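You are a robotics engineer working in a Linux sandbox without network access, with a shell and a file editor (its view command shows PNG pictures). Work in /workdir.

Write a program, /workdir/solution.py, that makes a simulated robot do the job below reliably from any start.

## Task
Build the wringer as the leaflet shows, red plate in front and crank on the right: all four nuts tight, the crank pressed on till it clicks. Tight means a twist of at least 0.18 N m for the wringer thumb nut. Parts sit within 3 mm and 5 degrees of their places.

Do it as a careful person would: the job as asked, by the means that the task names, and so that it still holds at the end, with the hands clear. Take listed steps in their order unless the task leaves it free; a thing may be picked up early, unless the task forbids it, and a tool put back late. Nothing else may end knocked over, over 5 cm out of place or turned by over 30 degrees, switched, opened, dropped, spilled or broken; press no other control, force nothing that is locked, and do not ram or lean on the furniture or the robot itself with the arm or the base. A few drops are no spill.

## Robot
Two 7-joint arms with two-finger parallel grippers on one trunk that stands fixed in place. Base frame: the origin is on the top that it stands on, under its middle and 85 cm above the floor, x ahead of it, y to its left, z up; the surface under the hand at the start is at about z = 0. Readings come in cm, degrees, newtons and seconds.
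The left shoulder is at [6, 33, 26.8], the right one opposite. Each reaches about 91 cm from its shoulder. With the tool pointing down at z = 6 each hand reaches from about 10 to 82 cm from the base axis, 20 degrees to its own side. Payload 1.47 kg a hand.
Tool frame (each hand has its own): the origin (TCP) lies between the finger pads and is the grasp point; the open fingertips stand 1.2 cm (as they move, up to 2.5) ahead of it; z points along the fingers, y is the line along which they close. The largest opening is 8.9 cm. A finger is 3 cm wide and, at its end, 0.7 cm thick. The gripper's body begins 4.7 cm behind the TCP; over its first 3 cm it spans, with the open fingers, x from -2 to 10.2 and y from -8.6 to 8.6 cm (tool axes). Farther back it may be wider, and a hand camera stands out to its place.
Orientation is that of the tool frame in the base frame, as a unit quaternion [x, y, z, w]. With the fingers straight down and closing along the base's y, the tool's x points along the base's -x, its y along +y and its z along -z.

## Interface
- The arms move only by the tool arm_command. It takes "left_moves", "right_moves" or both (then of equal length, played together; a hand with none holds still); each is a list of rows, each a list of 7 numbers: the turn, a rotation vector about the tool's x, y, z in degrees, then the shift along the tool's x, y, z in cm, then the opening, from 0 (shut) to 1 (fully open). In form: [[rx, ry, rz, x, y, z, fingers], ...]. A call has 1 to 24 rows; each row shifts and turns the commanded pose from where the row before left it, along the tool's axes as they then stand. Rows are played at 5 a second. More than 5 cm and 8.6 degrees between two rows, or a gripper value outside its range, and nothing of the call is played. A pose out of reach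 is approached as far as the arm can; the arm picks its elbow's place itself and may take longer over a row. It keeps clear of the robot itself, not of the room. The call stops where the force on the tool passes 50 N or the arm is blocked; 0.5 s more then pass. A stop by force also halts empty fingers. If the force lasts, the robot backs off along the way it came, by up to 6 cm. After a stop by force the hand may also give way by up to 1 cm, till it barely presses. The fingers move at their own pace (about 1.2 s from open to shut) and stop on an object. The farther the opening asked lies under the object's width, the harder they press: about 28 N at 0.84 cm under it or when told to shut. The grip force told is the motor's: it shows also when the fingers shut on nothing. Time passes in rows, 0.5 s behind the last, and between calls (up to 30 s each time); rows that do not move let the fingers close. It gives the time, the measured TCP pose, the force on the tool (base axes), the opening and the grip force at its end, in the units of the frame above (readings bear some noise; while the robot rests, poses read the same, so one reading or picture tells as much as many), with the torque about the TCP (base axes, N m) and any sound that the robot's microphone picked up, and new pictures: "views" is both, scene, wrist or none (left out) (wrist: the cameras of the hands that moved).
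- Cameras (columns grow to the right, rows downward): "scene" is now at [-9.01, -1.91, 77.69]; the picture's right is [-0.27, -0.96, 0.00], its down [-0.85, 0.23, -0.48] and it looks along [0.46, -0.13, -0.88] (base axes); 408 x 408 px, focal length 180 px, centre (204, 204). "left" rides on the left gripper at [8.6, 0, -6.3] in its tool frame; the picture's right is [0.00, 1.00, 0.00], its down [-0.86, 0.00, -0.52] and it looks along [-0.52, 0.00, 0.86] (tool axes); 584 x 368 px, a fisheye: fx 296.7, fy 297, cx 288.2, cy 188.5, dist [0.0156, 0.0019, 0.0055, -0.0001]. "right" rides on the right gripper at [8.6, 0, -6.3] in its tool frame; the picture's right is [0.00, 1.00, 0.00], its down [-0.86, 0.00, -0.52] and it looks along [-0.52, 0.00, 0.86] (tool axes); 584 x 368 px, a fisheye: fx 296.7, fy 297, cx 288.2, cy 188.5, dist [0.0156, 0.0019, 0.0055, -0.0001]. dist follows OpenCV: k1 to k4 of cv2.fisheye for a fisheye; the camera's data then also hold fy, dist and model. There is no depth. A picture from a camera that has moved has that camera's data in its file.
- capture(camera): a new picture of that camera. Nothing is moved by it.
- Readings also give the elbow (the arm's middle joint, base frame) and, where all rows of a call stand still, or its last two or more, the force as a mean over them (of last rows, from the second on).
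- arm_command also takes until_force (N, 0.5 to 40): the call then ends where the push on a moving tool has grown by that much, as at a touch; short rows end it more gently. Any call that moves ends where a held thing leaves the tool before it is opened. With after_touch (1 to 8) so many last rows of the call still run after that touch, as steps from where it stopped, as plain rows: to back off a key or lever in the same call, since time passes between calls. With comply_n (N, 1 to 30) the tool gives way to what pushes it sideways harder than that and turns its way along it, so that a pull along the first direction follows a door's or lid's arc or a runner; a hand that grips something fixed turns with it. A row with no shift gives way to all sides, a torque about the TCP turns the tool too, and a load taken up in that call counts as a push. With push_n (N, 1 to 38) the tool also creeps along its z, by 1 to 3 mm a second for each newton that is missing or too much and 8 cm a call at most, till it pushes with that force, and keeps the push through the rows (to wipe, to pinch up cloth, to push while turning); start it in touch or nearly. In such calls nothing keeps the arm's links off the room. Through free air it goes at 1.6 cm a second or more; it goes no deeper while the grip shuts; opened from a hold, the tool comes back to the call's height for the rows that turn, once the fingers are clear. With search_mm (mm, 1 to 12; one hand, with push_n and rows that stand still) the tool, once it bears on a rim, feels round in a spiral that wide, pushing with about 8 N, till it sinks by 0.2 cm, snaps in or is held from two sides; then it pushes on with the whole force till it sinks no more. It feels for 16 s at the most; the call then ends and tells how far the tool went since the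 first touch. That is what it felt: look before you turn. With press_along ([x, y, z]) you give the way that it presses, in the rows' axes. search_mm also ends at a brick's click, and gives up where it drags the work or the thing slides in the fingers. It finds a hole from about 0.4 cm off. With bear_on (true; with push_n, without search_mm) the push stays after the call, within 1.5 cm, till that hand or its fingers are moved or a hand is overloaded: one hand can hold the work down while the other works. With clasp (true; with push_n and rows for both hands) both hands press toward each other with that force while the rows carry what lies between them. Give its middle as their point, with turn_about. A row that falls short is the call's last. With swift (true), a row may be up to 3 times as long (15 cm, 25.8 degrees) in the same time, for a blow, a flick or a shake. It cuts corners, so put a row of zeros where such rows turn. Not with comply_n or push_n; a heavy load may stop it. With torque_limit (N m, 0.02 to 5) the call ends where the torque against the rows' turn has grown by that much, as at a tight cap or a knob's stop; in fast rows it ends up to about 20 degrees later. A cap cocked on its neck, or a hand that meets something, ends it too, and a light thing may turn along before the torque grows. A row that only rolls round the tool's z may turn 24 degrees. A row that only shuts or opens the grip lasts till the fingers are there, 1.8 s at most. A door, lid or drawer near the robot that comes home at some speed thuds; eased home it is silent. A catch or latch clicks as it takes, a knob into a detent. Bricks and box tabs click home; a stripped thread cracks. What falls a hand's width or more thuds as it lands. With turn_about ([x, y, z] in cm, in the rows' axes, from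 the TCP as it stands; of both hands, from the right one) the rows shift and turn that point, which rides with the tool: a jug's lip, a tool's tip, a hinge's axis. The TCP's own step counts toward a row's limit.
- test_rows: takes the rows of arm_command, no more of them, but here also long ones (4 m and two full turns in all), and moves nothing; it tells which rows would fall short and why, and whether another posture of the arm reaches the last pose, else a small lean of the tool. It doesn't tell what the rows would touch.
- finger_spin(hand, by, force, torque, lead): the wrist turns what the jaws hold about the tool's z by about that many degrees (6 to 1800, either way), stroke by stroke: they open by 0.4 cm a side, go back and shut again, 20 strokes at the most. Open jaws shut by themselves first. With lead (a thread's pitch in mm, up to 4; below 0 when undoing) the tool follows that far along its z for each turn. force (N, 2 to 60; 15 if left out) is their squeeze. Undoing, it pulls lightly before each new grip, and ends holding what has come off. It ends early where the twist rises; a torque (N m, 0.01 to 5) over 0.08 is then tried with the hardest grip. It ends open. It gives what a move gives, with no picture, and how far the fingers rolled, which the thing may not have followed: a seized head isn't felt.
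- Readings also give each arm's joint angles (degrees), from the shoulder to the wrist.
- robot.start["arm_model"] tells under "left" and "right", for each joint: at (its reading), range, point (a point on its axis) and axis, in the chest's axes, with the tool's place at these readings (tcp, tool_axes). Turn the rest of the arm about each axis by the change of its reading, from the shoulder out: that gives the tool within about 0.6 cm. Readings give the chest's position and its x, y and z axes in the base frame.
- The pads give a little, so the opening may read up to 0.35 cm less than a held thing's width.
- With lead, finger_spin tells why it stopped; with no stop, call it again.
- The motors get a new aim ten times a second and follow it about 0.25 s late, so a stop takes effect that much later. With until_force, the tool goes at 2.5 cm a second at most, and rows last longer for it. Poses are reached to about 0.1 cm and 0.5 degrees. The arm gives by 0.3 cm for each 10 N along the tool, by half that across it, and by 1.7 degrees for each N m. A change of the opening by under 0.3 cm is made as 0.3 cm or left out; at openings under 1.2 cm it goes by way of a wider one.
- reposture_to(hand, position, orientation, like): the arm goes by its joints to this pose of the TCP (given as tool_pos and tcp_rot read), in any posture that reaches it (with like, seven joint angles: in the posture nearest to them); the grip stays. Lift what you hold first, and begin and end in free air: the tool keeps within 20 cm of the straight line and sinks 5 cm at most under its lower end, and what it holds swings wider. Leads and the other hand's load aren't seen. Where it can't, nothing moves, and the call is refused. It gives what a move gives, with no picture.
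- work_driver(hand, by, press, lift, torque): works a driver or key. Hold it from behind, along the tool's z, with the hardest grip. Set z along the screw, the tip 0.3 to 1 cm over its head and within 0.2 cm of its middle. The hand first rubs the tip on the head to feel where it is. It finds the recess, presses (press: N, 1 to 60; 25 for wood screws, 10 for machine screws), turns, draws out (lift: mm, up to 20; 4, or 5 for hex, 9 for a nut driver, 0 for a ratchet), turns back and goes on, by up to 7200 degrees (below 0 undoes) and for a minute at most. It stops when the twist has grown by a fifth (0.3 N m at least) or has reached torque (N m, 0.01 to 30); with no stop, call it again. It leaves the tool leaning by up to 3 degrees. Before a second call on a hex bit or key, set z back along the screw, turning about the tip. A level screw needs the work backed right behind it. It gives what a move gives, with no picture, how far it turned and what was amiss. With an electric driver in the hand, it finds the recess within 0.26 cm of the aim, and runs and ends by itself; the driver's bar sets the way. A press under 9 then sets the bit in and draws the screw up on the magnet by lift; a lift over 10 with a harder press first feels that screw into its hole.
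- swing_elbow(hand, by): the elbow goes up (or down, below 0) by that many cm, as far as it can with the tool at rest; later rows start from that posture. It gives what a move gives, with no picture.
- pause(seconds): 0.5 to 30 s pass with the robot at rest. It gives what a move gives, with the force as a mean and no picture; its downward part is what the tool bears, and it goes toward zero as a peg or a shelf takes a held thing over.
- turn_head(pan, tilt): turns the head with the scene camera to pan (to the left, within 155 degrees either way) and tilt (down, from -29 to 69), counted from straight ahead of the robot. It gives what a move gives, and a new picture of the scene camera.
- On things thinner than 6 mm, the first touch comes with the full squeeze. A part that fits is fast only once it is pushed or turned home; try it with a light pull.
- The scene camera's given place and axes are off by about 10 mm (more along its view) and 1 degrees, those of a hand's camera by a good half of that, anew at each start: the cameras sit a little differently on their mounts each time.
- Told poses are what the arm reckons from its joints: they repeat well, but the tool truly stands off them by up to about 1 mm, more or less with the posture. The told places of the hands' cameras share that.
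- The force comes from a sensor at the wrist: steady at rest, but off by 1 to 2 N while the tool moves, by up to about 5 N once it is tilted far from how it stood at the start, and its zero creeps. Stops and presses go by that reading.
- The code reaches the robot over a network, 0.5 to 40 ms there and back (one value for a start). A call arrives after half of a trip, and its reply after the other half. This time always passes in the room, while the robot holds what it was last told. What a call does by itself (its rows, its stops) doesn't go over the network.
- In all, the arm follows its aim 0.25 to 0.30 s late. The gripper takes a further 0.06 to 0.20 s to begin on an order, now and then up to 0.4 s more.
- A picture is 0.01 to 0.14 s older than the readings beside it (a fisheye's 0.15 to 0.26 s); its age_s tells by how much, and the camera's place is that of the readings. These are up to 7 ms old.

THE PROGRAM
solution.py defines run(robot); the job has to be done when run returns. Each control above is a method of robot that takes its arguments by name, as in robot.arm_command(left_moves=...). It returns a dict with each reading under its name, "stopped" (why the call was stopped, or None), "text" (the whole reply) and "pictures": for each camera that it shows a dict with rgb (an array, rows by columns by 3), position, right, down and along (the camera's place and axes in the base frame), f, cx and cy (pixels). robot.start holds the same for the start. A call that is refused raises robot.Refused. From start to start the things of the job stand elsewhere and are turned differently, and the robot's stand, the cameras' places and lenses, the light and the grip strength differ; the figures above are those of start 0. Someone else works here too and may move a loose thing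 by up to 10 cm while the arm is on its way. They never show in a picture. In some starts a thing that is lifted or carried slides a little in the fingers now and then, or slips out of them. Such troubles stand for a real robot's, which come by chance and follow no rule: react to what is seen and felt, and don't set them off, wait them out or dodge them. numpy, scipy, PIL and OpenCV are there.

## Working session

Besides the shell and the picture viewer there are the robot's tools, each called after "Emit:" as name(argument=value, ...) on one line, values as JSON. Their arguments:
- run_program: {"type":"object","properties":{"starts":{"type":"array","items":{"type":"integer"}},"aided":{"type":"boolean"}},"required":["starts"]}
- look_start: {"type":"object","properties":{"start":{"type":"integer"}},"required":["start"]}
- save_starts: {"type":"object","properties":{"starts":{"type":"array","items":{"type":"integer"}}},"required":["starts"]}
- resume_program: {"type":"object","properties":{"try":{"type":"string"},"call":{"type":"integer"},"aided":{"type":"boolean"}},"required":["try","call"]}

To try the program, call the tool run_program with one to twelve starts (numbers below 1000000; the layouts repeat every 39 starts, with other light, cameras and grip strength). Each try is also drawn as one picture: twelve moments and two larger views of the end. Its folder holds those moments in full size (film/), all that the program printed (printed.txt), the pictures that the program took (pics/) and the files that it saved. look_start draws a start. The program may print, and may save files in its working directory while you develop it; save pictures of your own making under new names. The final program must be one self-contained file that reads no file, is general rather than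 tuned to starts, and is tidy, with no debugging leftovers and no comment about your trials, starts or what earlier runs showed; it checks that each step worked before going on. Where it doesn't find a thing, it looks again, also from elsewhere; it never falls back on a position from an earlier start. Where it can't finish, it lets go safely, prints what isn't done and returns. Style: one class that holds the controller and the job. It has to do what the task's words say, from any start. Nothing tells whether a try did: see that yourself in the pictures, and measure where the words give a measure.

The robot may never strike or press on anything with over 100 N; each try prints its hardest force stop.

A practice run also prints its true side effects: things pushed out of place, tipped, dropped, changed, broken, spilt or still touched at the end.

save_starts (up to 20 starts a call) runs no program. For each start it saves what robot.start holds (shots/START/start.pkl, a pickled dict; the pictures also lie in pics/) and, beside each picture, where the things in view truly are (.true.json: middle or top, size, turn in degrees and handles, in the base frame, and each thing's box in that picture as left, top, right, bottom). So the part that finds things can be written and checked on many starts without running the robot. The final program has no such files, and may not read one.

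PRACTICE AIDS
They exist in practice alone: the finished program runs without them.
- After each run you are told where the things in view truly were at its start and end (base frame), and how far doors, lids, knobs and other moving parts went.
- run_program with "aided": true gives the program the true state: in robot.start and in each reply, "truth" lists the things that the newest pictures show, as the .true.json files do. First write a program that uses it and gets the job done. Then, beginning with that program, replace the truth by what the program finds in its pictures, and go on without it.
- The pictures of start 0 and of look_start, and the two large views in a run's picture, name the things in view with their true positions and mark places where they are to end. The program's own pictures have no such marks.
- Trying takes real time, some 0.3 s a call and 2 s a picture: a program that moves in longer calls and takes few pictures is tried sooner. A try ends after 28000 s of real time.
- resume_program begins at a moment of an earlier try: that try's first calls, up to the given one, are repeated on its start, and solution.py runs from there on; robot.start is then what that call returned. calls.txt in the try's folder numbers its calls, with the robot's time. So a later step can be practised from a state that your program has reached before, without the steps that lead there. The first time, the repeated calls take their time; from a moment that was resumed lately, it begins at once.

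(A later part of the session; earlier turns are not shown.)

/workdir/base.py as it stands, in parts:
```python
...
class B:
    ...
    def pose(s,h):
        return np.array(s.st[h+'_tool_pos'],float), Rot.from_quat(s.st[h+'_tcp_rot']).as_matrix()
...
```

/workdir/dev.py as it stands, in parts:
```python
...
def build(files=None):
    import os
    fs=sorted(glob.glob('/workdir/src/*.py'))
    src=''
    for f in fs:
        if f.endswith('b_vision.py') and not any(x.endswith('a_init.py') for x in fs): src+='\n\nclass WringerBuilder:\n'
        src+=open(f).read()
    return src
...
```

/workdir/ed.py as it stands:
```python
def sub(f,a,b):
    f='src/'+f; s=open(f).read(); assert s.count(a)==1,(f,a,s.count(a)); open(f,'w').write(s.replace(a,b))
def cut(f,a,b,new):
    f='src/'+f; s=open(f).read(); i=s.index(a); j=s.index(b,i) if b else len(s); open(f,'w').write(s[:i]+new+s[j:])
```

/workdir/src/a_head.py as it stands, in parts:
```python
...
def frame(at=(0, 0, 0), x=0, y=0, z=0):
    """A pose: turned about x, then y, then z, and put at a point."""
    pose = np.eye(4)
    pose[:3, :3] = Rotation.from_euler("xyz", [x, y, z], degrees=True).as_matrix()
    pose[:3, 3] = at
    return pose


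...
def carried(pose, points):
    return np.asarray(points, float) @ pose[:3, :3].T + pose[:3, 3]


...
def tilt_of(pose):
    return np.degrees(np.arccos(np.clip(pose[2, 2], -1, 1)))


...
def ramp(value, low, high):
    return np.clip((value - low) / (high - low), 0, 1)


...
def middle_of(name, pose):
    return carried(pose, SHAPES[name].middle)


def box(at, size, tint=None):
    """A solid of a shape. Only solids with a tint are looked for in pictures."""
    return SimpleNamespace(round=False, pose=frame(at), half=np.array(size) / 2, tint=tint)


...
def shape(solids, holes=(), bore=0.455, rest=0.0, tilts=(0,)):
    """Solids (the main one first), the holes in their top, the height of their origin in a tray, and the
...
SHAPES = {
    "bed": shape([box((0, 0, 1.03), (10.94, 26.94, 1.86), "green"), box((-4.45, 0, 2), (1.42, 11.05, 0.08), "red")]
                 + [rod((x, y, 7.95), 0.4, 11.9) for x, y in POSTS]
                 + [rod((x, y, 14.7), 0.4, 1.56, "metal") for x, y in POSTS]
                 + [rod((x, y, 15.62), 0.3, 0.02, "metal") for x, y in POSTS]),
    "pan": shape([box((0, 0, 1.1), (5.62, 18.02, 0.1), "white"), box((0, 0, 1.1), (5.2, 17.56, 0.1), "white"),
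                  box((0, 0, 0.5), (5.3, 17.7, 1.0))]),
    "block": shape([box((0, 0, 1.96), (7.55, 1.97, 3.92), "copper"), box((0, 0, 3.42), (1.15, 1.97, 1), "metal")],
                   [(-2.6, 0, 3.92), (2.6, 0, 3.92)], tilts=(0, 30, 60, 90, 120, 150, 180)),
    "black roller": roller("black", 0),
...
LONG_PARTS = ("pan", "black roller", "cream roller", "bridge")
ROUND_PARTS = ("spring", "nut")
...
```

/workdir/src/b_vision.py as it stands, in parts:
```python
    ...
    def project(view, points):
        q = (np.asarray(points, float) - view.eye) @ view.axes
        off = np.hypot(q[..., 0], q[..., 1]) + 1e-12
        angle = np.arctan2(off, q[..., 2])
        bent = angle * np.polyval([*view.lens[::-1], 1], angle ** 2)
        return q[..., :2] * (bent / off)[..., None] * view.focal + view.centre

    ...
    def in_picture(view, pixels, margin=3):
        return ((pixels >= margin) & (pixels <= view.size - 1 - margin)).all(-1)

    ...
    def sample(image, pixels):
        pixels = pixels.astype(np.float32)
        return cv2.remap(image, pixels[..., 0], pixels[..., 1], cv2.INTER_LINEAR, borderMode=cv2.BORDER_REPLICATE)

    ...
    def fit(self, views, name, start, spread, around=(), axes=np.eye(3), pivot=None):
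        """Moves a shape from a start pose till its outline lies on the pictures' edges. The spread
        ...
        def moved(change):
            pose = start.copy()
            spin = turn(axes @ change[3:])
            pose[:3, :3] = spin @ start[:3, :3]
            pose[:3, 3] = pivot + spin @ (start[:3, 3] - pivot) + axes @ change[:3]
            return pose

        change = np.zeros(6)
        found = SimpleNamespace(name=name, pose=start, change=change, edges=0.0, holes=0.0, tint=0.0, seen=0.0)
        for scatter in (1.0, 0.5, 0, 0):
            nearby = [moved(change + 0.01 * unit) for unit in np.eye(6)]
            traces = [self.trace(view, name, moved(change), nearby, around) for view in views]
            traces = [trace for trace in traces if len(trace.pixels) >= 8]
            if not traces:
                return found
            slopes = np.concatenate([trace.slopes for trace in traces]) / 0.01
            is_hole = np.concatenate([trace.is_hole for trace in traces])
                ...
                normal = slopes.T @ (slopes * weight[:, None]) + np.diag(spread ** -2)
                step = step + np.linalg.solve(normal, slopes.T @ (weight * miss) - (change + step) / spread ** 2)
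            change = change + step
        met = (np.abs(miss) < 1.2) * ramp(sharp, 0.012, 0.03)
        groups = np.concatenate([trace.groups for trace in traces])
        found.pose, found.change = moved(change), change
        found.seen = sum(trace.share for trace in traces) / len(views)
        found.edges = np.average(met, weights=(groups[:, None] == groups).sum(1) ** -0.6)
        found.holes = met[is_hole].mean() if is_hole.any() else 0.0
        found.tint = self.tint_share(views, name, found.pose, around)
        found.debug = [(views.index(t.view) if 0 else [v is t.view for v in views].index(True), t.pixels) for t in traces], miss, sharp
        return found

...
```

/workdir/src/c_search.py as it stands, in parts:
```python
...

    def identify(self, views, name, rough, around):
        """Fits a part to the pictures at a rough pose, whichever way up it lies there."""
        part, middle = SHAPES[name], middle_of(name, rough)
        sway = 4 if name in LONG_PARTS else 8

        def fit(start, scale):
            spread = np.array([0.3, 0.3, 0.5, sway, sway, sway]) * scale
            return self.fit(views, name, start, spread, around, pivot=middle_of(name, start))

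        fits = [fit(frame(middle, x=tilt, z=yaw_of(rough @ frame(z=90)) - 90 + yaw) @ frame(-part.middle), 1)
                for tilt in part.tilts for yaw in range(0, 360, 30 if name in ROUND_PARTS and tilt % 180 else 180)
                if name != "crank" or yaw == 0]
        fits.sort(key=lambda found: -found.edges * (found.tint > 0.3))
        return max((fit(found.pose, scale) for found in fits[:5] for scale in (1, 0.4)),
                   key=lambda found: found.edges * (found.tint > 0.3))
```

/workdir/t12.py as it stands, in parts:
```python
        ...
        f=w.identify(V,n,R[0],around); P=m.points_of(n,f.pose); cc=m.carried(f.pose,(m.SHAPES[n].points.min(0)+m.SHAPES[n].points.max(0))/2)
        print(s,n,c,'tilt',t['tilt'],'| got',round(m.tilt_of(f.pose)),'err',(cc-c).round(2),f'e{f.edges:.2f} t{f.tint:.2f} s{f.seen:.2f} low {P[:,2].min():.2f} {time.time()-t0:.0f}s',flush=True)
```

View /workdir/v/a.png

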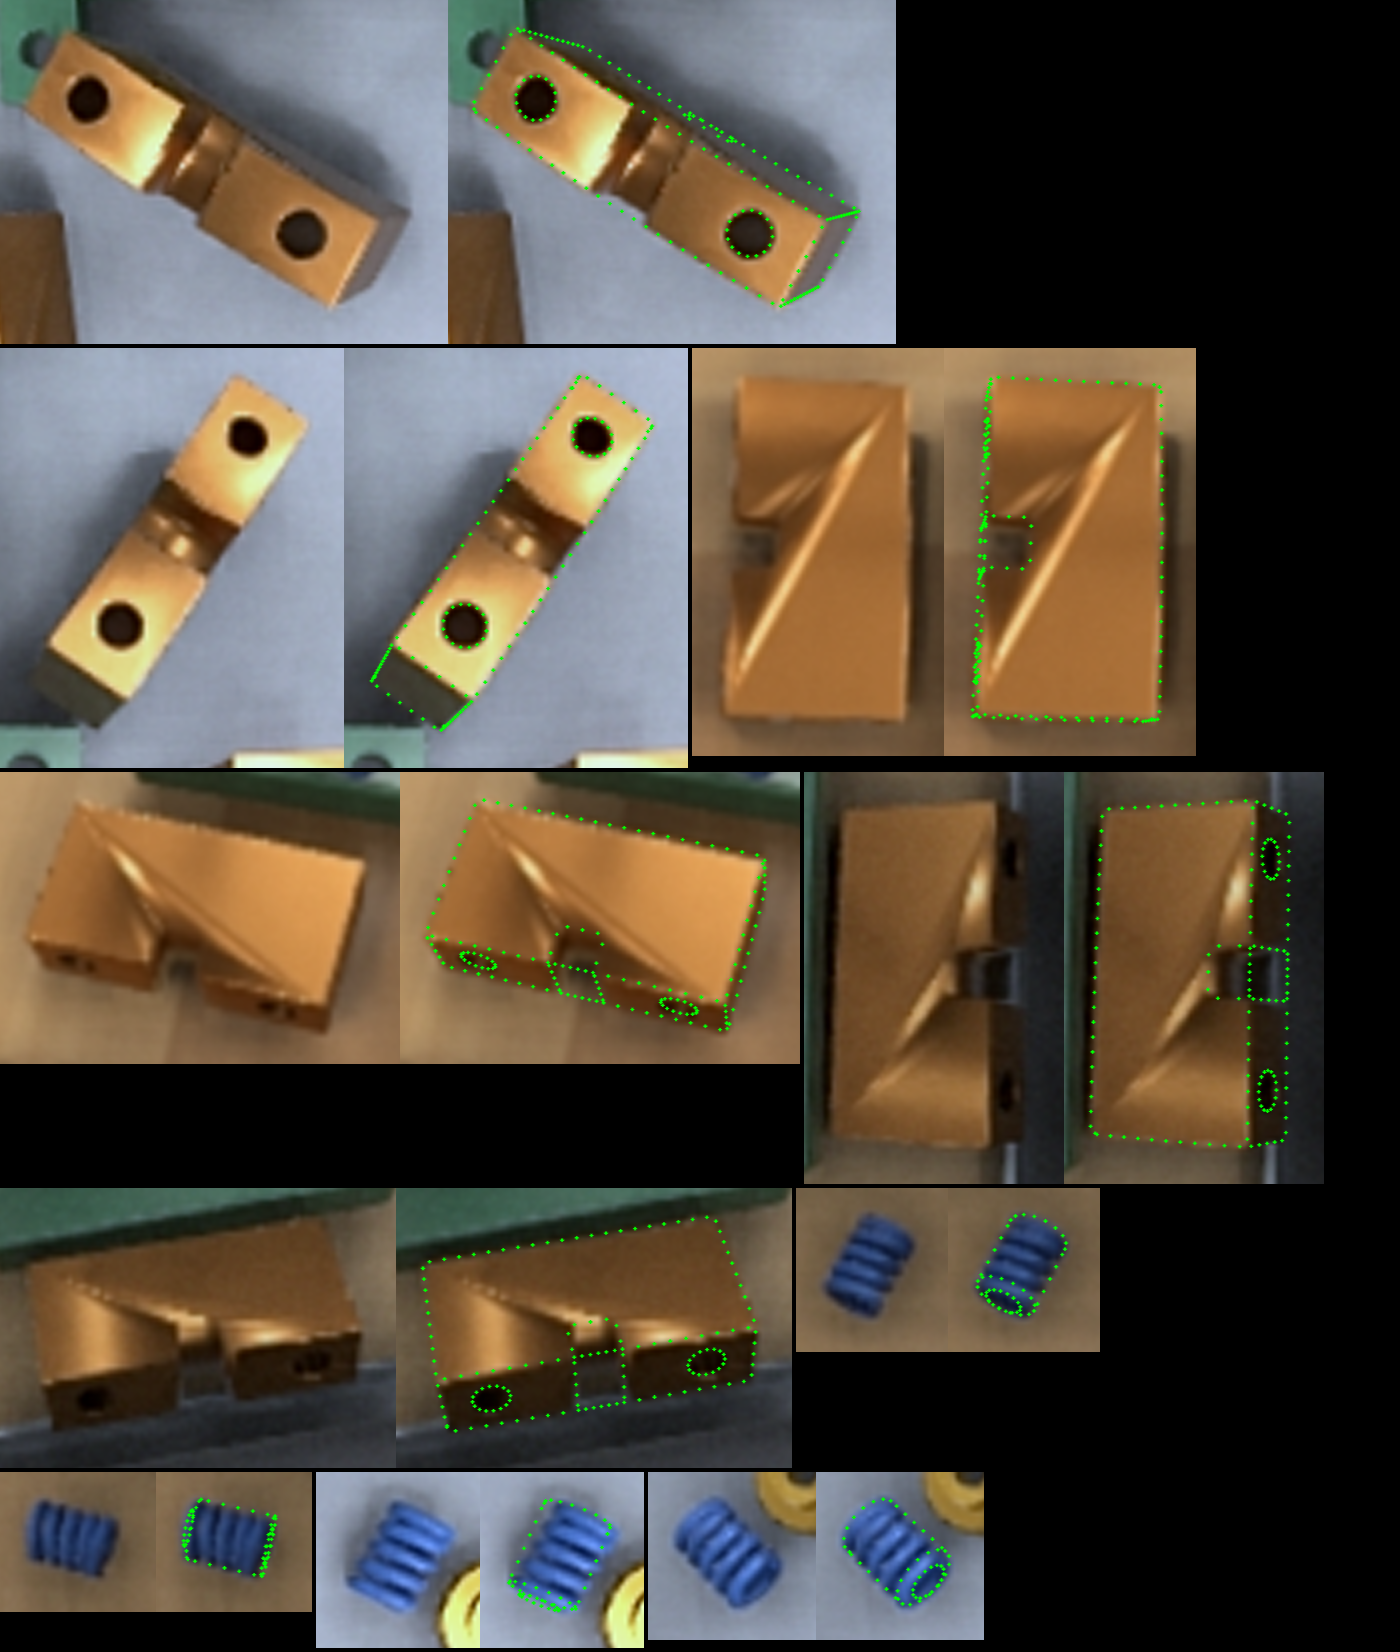

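```bash
cd /workdir; python - <<'E'
from ed import *
sub('b_vision.py','''        found.holes = met[is_hole]''','''        found.evidence = ((np.abs(miss) < 1.0) * ramp(sharp, 0.02, 0.07) - 0.35).sum()
        found.holes = met[is_hole]''')
sub('b_vision.py','edges=0.0, holes=0.0, tint=0.0, seen=0.0)','edges=0.0, evidence=0.0, holes=0.0, tint=0.0, seen=0.0)')
cut('c_search.py','        fits.sort(key=lambda found: -found.edges *',None,'''        fits.sort(key=merit, reverse=True)
        return max((fit(found.pose, scale) for found in fits[:5] for scale in (1, 0.4)), key=merit)
''')
sub('c_search.py','''        fits = [fit(frame(middle''','''        def merit(found):
            return found.evidence * ramp(found.tint, 0.0, 0.7)

        fits = [fit(frame(middle''')
E
sed -i "s/e{f.edges:.2f} t/e{f.edges:.2f} ev{f.evidence:.0f} t/" t12.py
(python t12.py block > v/o1.txt 2>&1 &) ; timeout 570 python t12.py nut > v/o2.txt 2>&1; cat v/o1.txt v/o2.txt
```

```text
1 block [32.6  3.   1.9] tilt 58 | got 120 err [-0.03 -0.07  0.12] e0.62 ev87 t0.99 s0.85 low -0.07 5s
1 block [ 33.3 -29.    1. ] tilt 90 | got 90 err [-0.02  0.06  0.07] e0.70 ev142 t1.00 s0.93 low 0.04 5s
1 block [ 34.7 -57.3   2.1] tilt 87 | got 85 err [-0.    0.11 -0.02] e0.63 ev140 t1.00 s1.00 low 0.43 6s
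3 block [45.4  0.3  1.7] tilt 95 | got 85 err [-0.06 -0.03  0.02] e0.73 ev180 t1.00 s1.00 low 0.06 5s
3 block [ 29.7 -30.8   1. ] tilt 90 | got 90 err [ 0.01 -0.    0.06] e0.71 ev161 t0.99 s0.98 low 0.05 5s
7 block [43.2 16.2  2.4] tilt 0 | got 180 err [-0.03  0.07 -0.02] e0.78 ev178 t0.88 s1.00 low 0.41 6s
7 block [ 40.2 -48.6   2. ] tilt 70 | got 113 err [ 0.01 -0.22  0.36] e0.71 ev106 t0.98 s0.74 low 0.65 5s
9 block [31.7  0.4  3. ] tilt 90 | got 89 err [ 0.07 -0.27 -0.89] e0.51 ev68 t0.97 s0.91 low 0.02 5s
9 block [41.7 21.7  2.4] tilt 0 | got 180 err [-0.01  0.   -0.01] e0.84 ev238 t0.91 s1.00 low 0.42 6s
9 block [ 48.5 -55.8   1.4] tilt 90 | got 94 err [-0.1   0.05  0.  ] e0.80 ev192 t1.00 s1.00 low 0.23 5s
9 block [ 35.8 -29.1   1.9] tilt 124 | got 125 err [-0.05  0.02  0.08] e0.82 ev198 t0.99 s0.97 low 0.03 5s
11 block [32.8 18.1  2.9] tilt 91 | got 90 err [-0.06  0.09 -0.26] e0.58 ev84 t0.90 s1.00 low 1.63 5s
11 block [ 53.9 -23.9   1. ] tilt 90 | got 90 err [0.03 0.03 0.23] e0.66 ev120 t1.00 s1.00 low 0.06 5s
13 block [32.2  7.3  1.6] tilt 69 | got 112 err [-0.01 -0.04  0.09] e0.77 ev190 t1.00 s0.96 low 0.03 5s
13 block [ 36.7 -47.8   1.9] tilt 74 | got 73 err [-0.06  0.03  0.09] e0.83 ev194 t1.00 s1.00 low 0.47 6s
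15 block [ 31.9 -48.4   2.4] tilt 180 | got 180 err [-0.1   0.09 -0.15] e0.64 ev98 t0.79 s1.00 low 0.28 6s
46 block [33.6 -6.   4.1] tilt 0 | got 180 err [-0.07 -0.02  0.01] e0.77 ev162 t0.87 s0.82 low 2.14 7s
46 block [ 32.9 -49.    1.4] tilt 90 | got 67 err [-0.09  0.17  0.1 ] e0.47 ev44 t0.86 s1.00 low -0.84 5s
46 block [ 32.8 -37.    1. ] tilt 90 | got 92 err [-0.   -0.05 -0.01] e0.72 ev166 t1.00 s1.00 low -0.13 5s
30 block [41.3 16.5  1.4] tilt 90 | got 90 err [0.16 0.13 0.25] e0.63 ev154 t0.98 s1.00 low 0.63 5s
30 block [ 31.8 -26.2   1. ] tilt 90 | got 90 err [-0.06  0.02  0.1 ] e0.60 ev108 t0.82 s0.99 low 0.09 5s
1 nut [26.2 16.   1.9] tilt 0 | got 18 err [-0.24  0.01 -0.28] e0.86 ev86 t1.00 s1.00 low 0.73 6s
1 nut [32.8  8.2  1.1] tilt 180 | got 179 err [-0.06 -0.01 -0.17] e0.80 ev90 t0.92 s1.00 low 0.21 6s
1 nut [ 29.4 -33.9   0.7] tilt 0 | got 3 err [-0.01 -0.05  0.08] e0.96 ev102 t0.99 s1.00 low 0.03 5s
3 nut [28.  24.3  1.1] tilt 180 | got 178 err [-0.01 -0.05  0.09] e0.91 ev135 t0.98 s1.00 low 0.45 6s
3 nut [24.  28.7  1.1] tilt 0 | got 2 err [-0.01 -0.05  0.06] e0.98 ev104 t1.00 s1.00 low 0.43 6s
7 nut [28.7  6.9  1.1] tilt 180 | got 177 err [-0.06  0.    0.12] e0.87 ev121 t0.98 s1.00 low 0.45 6s
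7 nut [28.3 22.9  1.1] tilt 180 | got 178 err [0.05 0.06 0.07] e0.82 ev107 t0.98 s1.00 low 0.42 6s
9 nut [26.   1.4  1.3] tilt 90 | got 89 err [-0.02  0.01 -0.03] e0.78 ev79 t0.98 s0.90 low -0.03 5s
9 nut [25.  28.4  1.1] tilt 0 | got 1 err [0.02 0.03 0.11] e0.96 ev106 t1.00 s1.00 low 0.49 6s
11 nut [26.6 16.9  1.6] tilt 155 | got 157 err [ 0.02 -0.03  0.14] e0.89 ev120 t0.99 s1.00 low 0.59 6s
11 nut [23.9 29.9  1.1] tilt 180 | got 179 err [-0.05 -0.04  0.11] e0.85 ev116 t0.98 s1.00 low 0.49 5s
13 nut [38.1 16.7  1.7] tilt 90 | got 90 err [-0.1   0.01  0.02] e0.77 ev98 t0.96 s1.00 low 0.42 6s
13 nut [24.3 35.4  1.7] tilt 90 | got 92 err [ 0.12 -0.02 -0.05] e0.72 ev84 t0.96 s1.00 low 0.33 5s
15 nut [21.7  6.2  1.1] tilt 0 | got 30 err [-0.24  0.01  0.22] e0.66 ev45 t0.92 s0.97 low 0.36 5s
15 nut [30.6  2.3  0.7] tilt 0 | got 9 err [-0.04  0.19 -0.42] e0.76 ev63 t0.91 s0.98 low -0.52 5s
15 nut [ 36.5 -29.3   0.7] tilt 180 | got 175 err [ 0.    0.18 -0.14] e0.81 ev108 t0.99 s1.00 low -0.26 5s
46 nut [29.1 15.6  1.1] tilt 180 | got 178 err [-0.06 -0.08  0.14] e0.89 ev129 t0.99 s1.00 low 0.50 6s
46 nut [31.1  7.1  1.1] tilt 2 | got 6 err [-0.06 -0.04  0.16] e0.95 ev96 t0.95 s1.00 low 0.49 5s
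46 nut [ 30.1 -59.7   1.1] tilt 0 | got 3 err [-0.04 -0.01  0.02] e0.97 ev103 t1.00 s1.00 low 0.39 5s
30 nut [26.7  7.9  1.4] tilt 137 | got 143 err [ 0.04 -0.05  0.04] e0.77 ev88 t0.90 s1.00 low 0.10 6s
30 nut [ 26.2 -37.7   3.6] tilt 101 | got 104 err [-0.04  0.05  0.  ] e0.79 ev96 t0.97 s1.00 low 2.17 6s
```

```bash
cd /workdir; python - <<'E'
from ed import *
sub('a_head.py','''shape([box((0, 0, 1.96), (7.55, 1.97, 3.92), "copper"), box((0, 0, 3.42), (1.15, 1.97, 1), "metal")],
                   [(-2.6, 0, 3.92), (2.6, 0, 3.92)], tilts=(0, 30, 60, 90, 120, 150, 180)),''','''shape([box((0, 0, 1.96), (7.55, 1.97, 3.92), "copper")], [(-2.6, 0, 3.92), (2.6, 0, 3.92)],
                   tilts=(0, 30, 60, 90)),''')
cut('c_search.py','    def identify(',None,'''    def notch_evidence(self, views, pose):
        """How clearly the pictures show a block's notch where this pose has it: as a break in its even faces."""
        total = 0.0
        for view, (y, z, outward) in product(views, ((0, 3.92, Z), (1, 3.55, Y), (-1, 3.55, -Y))):
            points = carried(pose, [(x, y, z) for x in np.linspace(-1.2, 1.2, 17)])
            pixels, ray = self.project(view, points), view.eye - points[8]
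            if self.in_picture(view, pixels).all():
                unevenness = np.log(self.sample(view.image, pixels[None])[0] + 10).std(0).mean()
                total += ramp(ray @ pose[:3, :3] @ outward / np.linalg.norm(ray), 0.3, 0.7) * (unevenness - 0.12)
        return total

    def identify(self, views, name, rough, around):
        """Fits a part to the pictures at a rough pose, whichever way up it lies there."""
        part, sway = SHAPES[name], 4 if name in LONG_PARTS else 8

        def fit(start, scale, tilting=1.0):
            spread = scale * np.array([0.3, 0.3, 0.5, sway * tilting, sway * tilting, sway])
            return self.fit(views, name, start, spread, around, pivot=middle_of(name, start))

        def lying(pose, tilt=0, yaw=0):
            heading = np.degrees(np.arctan2(pose[1, 0], pose[0, 0]))
            return frame(middle_of(name, pose), x=tilt, z=heading + yaw) @ frame(-part.middle)

        def merit(found):
            return found.evidence * ramp(found.tint, 0.0, 0.7)

        fits = sorted((fit(lying(rough, tilt, yaw), 1) for tilt in part.tilts
                       for yaw in range(0, 360, 30 if name in ROUND_PARTS and tilt % 180 else 180)), key=merit)
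        best = max((fit(found.pose, scale) for found in fits[-5:] for scale in (1, 0.4)), key=merit)
        over = best.pose @ frame(2 * part.middle, x=180)
        if name == "block" and self.notch_evidence(views, over) > self.notch_evidence(views, best.pose):
            best.pose = over
        if name in ("plate", "spring") and tilt_of(best.pose) > 90:
            best.pose = over
        if tilt_of(best.pose) < 40:
            level = fit(fit(lying(best.pose), 1, 0.001).pose, 0.4, 0.001)
            return level if merit(level) > 0.9 * merit(best) else best
        return best
''')
E
sed -i "s/low {P\[:,2\].min():.2f}/low {P[:,2].min():.2f} nt {w.notch_evidence(V,f.pose):.2f} {w.notch_evidence(V,f.pose@F((0,0,3.92),x=180)):.2f}/" t12.py
(python t12.py block > v/o1.txt 2>&1 &) ; timeout 570 python t12.py "plate,pan,bridge,black roller,cream roller,crank" > v/o2.txt 2>&1; sleep 45; cat v/o1.txt v/o2.txt
```

```text
1 block [32.6  3.   1.9] tilt 58 | got 60 err [-0.02 -0.07  0.13] e0.66 ev90 t0.99 s0.86 low -0.08 nt 0.63 -0.23 4s
1 block [ 33.3 -29.    1. ] tilt 90 | got 87 err [-0.02  0.    0.18] e0.71 ev111 t1.00 s0.95 low 0.05 nt 0.85 -0.26 3s
1 block [ 34.7 -57.3   2.1] tilt 87 | got 89 err [-0.02  0.04 -0.07] e0.67 ev129 t1.00 s1.00 low 0.48 nt 0.48 -0.19 4s
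3 block [45.4  0.3  1.7] tilt 95 | got 95 err [-0.06 -0.03  0.02] e0.80 ev175 t1.00 s1.00 low 0.06 nt 0.37 -0.30 3s
3 block [ 29.7 -30.8   1. ] tilt 90 | got 90 err [-0.   -0.01  0.04] e0.71 ev150 t0.99 s0.98 low 0.05 nt 0.41 0.06 3s
7 block [43.2 16.2  2.4] tilt 0 | got 0 err [-0.02  0.07 -0.02] e0.82 ev162 t0.88 s1.00 low 0.42 nt 1.00 -0.04 5s
7 block [ 40.2 -48.6   2. ] tilt 70 | got 67 err [ 0.01 -0.22  0.36] e0.72 ev98 t0.98 s0.72 low 0.65 nt 0.05 -0.21 3s
9 block [31.7  0.4  3. ] tilt 90 | got 91 err [ 0.07 -0.05 -0.52] e0.55 ev64 t0.98 s0.92 low 0.76 nt 0.54 -0.24 3s
9 block [41.7 21.7  2.4] tilt 0 | got 0 err [-0.01  0.01 -0.01] e0.94 ev219 t0.91 s1.00 low 0.43 nt 1.19 -0.01 4s
9 block [ 48.5 -55.8   1.4] tilt 90 | got 93 err [-0.1   0.04 -0.01] e0.81 ev182 t1.00 s1.00 low 0.25 nt 0.37 -0.29 3s
9 block [ 35.8 -29.1   1.9] tilt 124 | got 125 err [-0.05  0.02  0.08] e0.86 ev181 t0.99 s0.98 low 0.03 nt 0.06 -0.09 4s
11 block [32.8 18.1  2.9] tilt 91 | got 90 err [-0.05  0.03 -0.04] e0.66 ev113 t0.90 s1.00 low 0.51 nt 0.59 -0.23 3s
11 block [ 53.9 -23.9   1. ] tilt 90 | got 91 err [ 0.03 -0.03  0.1 ] e0.64 ev112 t1.00 s1.00 low 0.08 nt 0.59 -0.25 3s
13 block [32.2  7.3  1.6] tilt 69 | got 68 err [-0.01 -0.04  0.09] e0.83 ev185 t0.99 s0.96 low 0.04 nt 0.72 -0.27 3s
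13 block [ 36.7 -47.8   1.9] tilt 74 | got 73 err [-0.06  0.02  0.1 ] e0.85 ev192 t1.00 s1.00 low 0.49 nt 1.16 -0.25 4s
15 block [ 31.9 -48.4   2.4] tilt 180 | got 179 err [-0.11  0.1  -0.15] e0.67 ev92 t0.79 s1.00 low 0.27 nt 0.02 -0.26 4s
46 block [33.6 -6.   4.1] tilt 0 | got 0 err [-0.07 -0.02  0.01] e0.81 ev140 t0.87 s0.81 low 2.15 nt 0.93 0.00 5s
46 block [ 32.9 -49.    1.4] tilt 90 | got 11 err [ 0.26 -0.4   1.72] e0.39 ev-30 t0.86 s1.00 low 0.73 nt -0.00 -0.01 4s
46 block [ 32.8 -37.    1. ] tilt 90 | got 89 err [ 0.01 -0.02  0.02] e0.71 ev155 t1.00 s1.00 low -0.08 nt 1.05 -0.25 4s
30 block [41.3 16.5  1.4] tilt 90 | got 90 err [0.16 0.13 0.26] e0.64 ev143 t0.98 s1.00 low 0.65 nt 0.73 -0.27 3s
30 block [ 31.8 -26.2   1. ] tilt 90 | got 90 err [-0.06  0.02  0.1 ] e0.64 ev107 t0.82 s0.99 low 0.10 nt 0.24 -0.25 3s
30 block [ 25.9 -39.3   1.4] tilt 90 | got 89 err [ 0.02 -0.    0.01] e0.73 ev148 t0.79 s1.00 low 0.40 nt 0.69 -0.30 3s
1 black roller [ 51.  -10.8   1.9] tilt 90 | got 0 err [ 0.01 -0.01 -0.1 ] e0.81 ev314 t0.92 s1.00 low -0.09 nt 0.28 -0.02 3s
1 cream roller [ 37.2 -39.5   2.5] tilt 90 | got 0 err [0.05 0.01 0.04] e0.82 ev300 t0.72 s0.86 low 0.65 nt 0.19 -0.04 5s
1 pan [ 42.9 -47.7   1. ] tilt 0 | got 0 err [-0.04  0.03 -0.01] e0.85 ev382 t0.96 s0.85 low 0.41 nt 0.04 0.00 4s
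1 bridge [36.6 15.7  1.6] tilt 0 | got 0 err [-0.02  0.01 -0.14] e0.87 ev460 t0.83 s0.78 low 0.27 nt 0.25 0.00 5s
3 plate [36.6 12.3  1.4] tilt 90 | got 80 err [0.95 0.8  1.41] e0.49 ev17 t0.97 s0.96 low 1.69 nt -0.18 -0.07 3s
3 black roller [36.5  7.5  2.5] tilt 90 | got 0 err [ 0.06 -0.01 -0.04] e0.90 ev242 t0.62 s0.76 low 0.57 nt 0.36 0.00 3s
3 cream roller [ 37.3 -39.5   2.5] tilt 90 | got 0 err [-0.03 -0.   -0.04] e0.84 ev324 t0.71 s0.86 low 0.57 nt 0.39 -0.05 4s
3 pan [ 42.6 -46.    1. ] tilt 0 | got 0 err [ 0.05 -0.01 -0.06] e0.82 ev316 t0.88 s0.98 low 0.37 nt -0.02 -0.00 4s
3 bridge [36.5 15.7  1.6] tilt 0 | got 0 err [ 0.02 -0.05  0.03] e0.93 ev536 t0.97 s0.77 low 0.44 nt 0.34 0.00 4s
7 plate [34.1 -3.1  0.5] tilt 0 | got 0 err [0.03 0.03 0.02] e0.93 ev176 t0.94 s1.00 low 0.02 nt -0.32 -0.02 4s
7 black roller [36.5  2.5  2.5] tilt 90 | got 0 err [0.02 0.07 0.02] e0.88 ev219 t0.57 s0.74 low 0.63 nt 0.31 0.00 3s
7 cream roller [ 37.2 -44.5   2.5] tilt 90 | got 0 err [ 0.05 -0.04  0.07] e0.80 ev250 t0.82 s0.70 low 0.68 nt 0.60 0.00 5s
7 pan [ 42.9 -52.9   1. ] tilt 0 | got 0 err [ 0.07 -0.07 -0.02] e0.71 ev230 t0.81 s0.98 low 0.41 nt 0.25 0.00 4s
7 bridge [36.4 10.7  1.6] tilt 0 | got 0 err [-0.02  0.06 -0.  ] e0.92 ev630 t0.96 s0.87 low 0.41 nt 0.70 0.10 4s
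9 black roller [36.2  7.5  2.5] tilt 90 | got 0 err [-0.04  0.04 -0.06] e0.88 ev276 t0.66 s0.87 low 0.55 nt 0.08 -0.03 3s
9 cream roller [ 37.2 -39.5   2.5] tilt 90 | got 0 err [ 0.01  0.02 -0.08] e0.88 ev305 t0.76 s0.86 low 0.53 nt 0.07 -0.05 6s
9 pan [ 40.6 -44.2   1. ] tilt 0 | got 0 err [-0.05  0.05 -0.06] e0.85 ev380 t0.91 s0.96 low 0.37 nt 0.11 -0.01 5s
9 bridge [36.5 15.7  1.6] tilt 0 | got 0 err [-0.03  0.03  0.04] e0.93 ev562 t0.97 s0.75 low 0.45 nt 0.35 0.00 4s
11 black roller [36.6 12.4  2.5] 90 NO PLACE
11 cream roller [ 36.2 -34.1   2.5] tilt 90 | got 0 err [0.02 0.03 0.  ] e0.75 ev245 t0.99 s0.85 low 0.61 nt 0.15 -0.06 5s
11 pan [ 42.1 -42.    1. ] tilt 0 | got 0 err [0.06 0.   0.09] e0.75 ev349 t0.98 s0.96 low 0.51 nt -0.03 0.00 2s
11 bridge [36.5 21.1  1.6] tilt 0 | got 0 err [0.02 0.06 0.12] e0.80 ev344 t0.86 s0.72 low 0.53 nt -0.07 0.00 2s
13 black roller [36.5 12.7  2.5] tilt 90 | got 1 err [ 0.92 -1.59 -1.47] e0.38 ev-39 t0.61 s0.86 low -1.00 nt 0.30 -0.01 2s
13 cream roller [ 42.6 -17.7   3.4] tilt 101 | got 11 err [-0.08 -0.01  0.04] e0.78 ev362 t0.98 s0.97 low 0.08 nt 1.03 0.00 3s
13 pan [ 43.2 -42.2   1. ] tilt 0 | got 0 err [-0.03 -0.03 -0.09] e0.90 ev542 t1.00 s0.99 low 0.34 nt -0.14 0.00 2s
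13 bridge [42.9 -6.3  2.4] tilt 17 | got 17 err [-0.07 -0.02  0.03] e0.72 ev411 t0.75 s0.97 low 0.14 nt 0.42 0.00 3s
15 plate [31.7  5.2  1.4] tilt 165 | got 14 err [-0.12 -0.16 -0.15] e0.82 ev144 t0.99 s0.92 low 0.17 nt -0.30 0.00 2s
15 black roller [36.2 11.6  2.3] tilt 90 | got 0 err [ 0.02 -0.09 -0.07] e0.62 ev91 t0.59 s0.87 low 0.34 nt -0.14 -0.02 2s
15 cream roller [ 37.1 -39.3   2.5] tilt 90 | got 0 err [ 0.09  0.06 -0.06] e0.68 ev179 t0.81 s0.85 low 0.55 nt 0.01 -0.04 3s
15 pan [ 43.  -46.4   3. ] tilt 13 | got 12 err [-0.12 -0.02 -0.11] e0.78 ev244 t0.97 s0.80 low 0.45 nt 0.16 0.00 2s
15 bridge [36.5 15.7  1.6] tilt 0 | got 0 err [ 0.05 -0.08  0.09] e0.75 ev295 t0.99 s0.76 low 0.50 nt 0.66 0.00 2s
15 crank [ 26.7 -47.5   1.5] tilt 90 | got 0 err [ 0.15  0.1  -0.09] e0.71 ev120 t0.92 s1.00 low 0.36 nt 0.04 0.02 4s
46 plate [36.   6.3  1.6] tilt 11 | got 11 err [-0.03 -0.09  0.09] e0.92 ev154 t1.00 s1.00 low 0.47 nt -0.10 -0.03 2s
46 black roller [36.5  2.5  2.5] tilt 90 | got 0 err [-0.01 -0.11  0.06] e0.86 ev174 t0.69 s0.73 low 0.67 nt 0.26 0.00 2s
46 cream roller [ 37.2 -44.6   2.5] tilt 90 | got 0 err [-0.01 -0.01  0.06] e0.85 ev269 t0.80 s0.71 low 0.67 nt 0.72 0.00 3s
46 pan [ 43.4 -51.    2.1] tilt 7 | got 7 err [-0.01 -0.    0.02] e0.88 ev458 t0.96 s0.98 low 0.38 nt 0.28 -0.03 2s
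46 bridge [ 40.2 -19.6   2.4] tilt 19 | got 18 err [ 0.05 -0.02 -0.01] e0.91 ev646 t0.98 s0.92 low 0.07 nt 1.01 0.08 3s
30 black roller [36.5 12.4  2.5] tilt 90 | got 0 err [-0.02  0.07 -0.08] e0.83 ev200 t0.43 s0.87 low 0.53 nt 0.07 0.03 2s
30 cream roller [ 51.4 -10.2   1.9] tilt 90 | got 0 err [0.   0.04 0.07] e0.85 ev359 t0.97 s1.00 low 0.08 nt 0.12 -0.01 3s
30 bridge [36.5 20.7  1.6] tilt 0 | got 0 err [0.01 0.09 0.  ] e0.90 ev494 t0.95 s0.74 low 0.41 nt 0.13 0.00 2s
```

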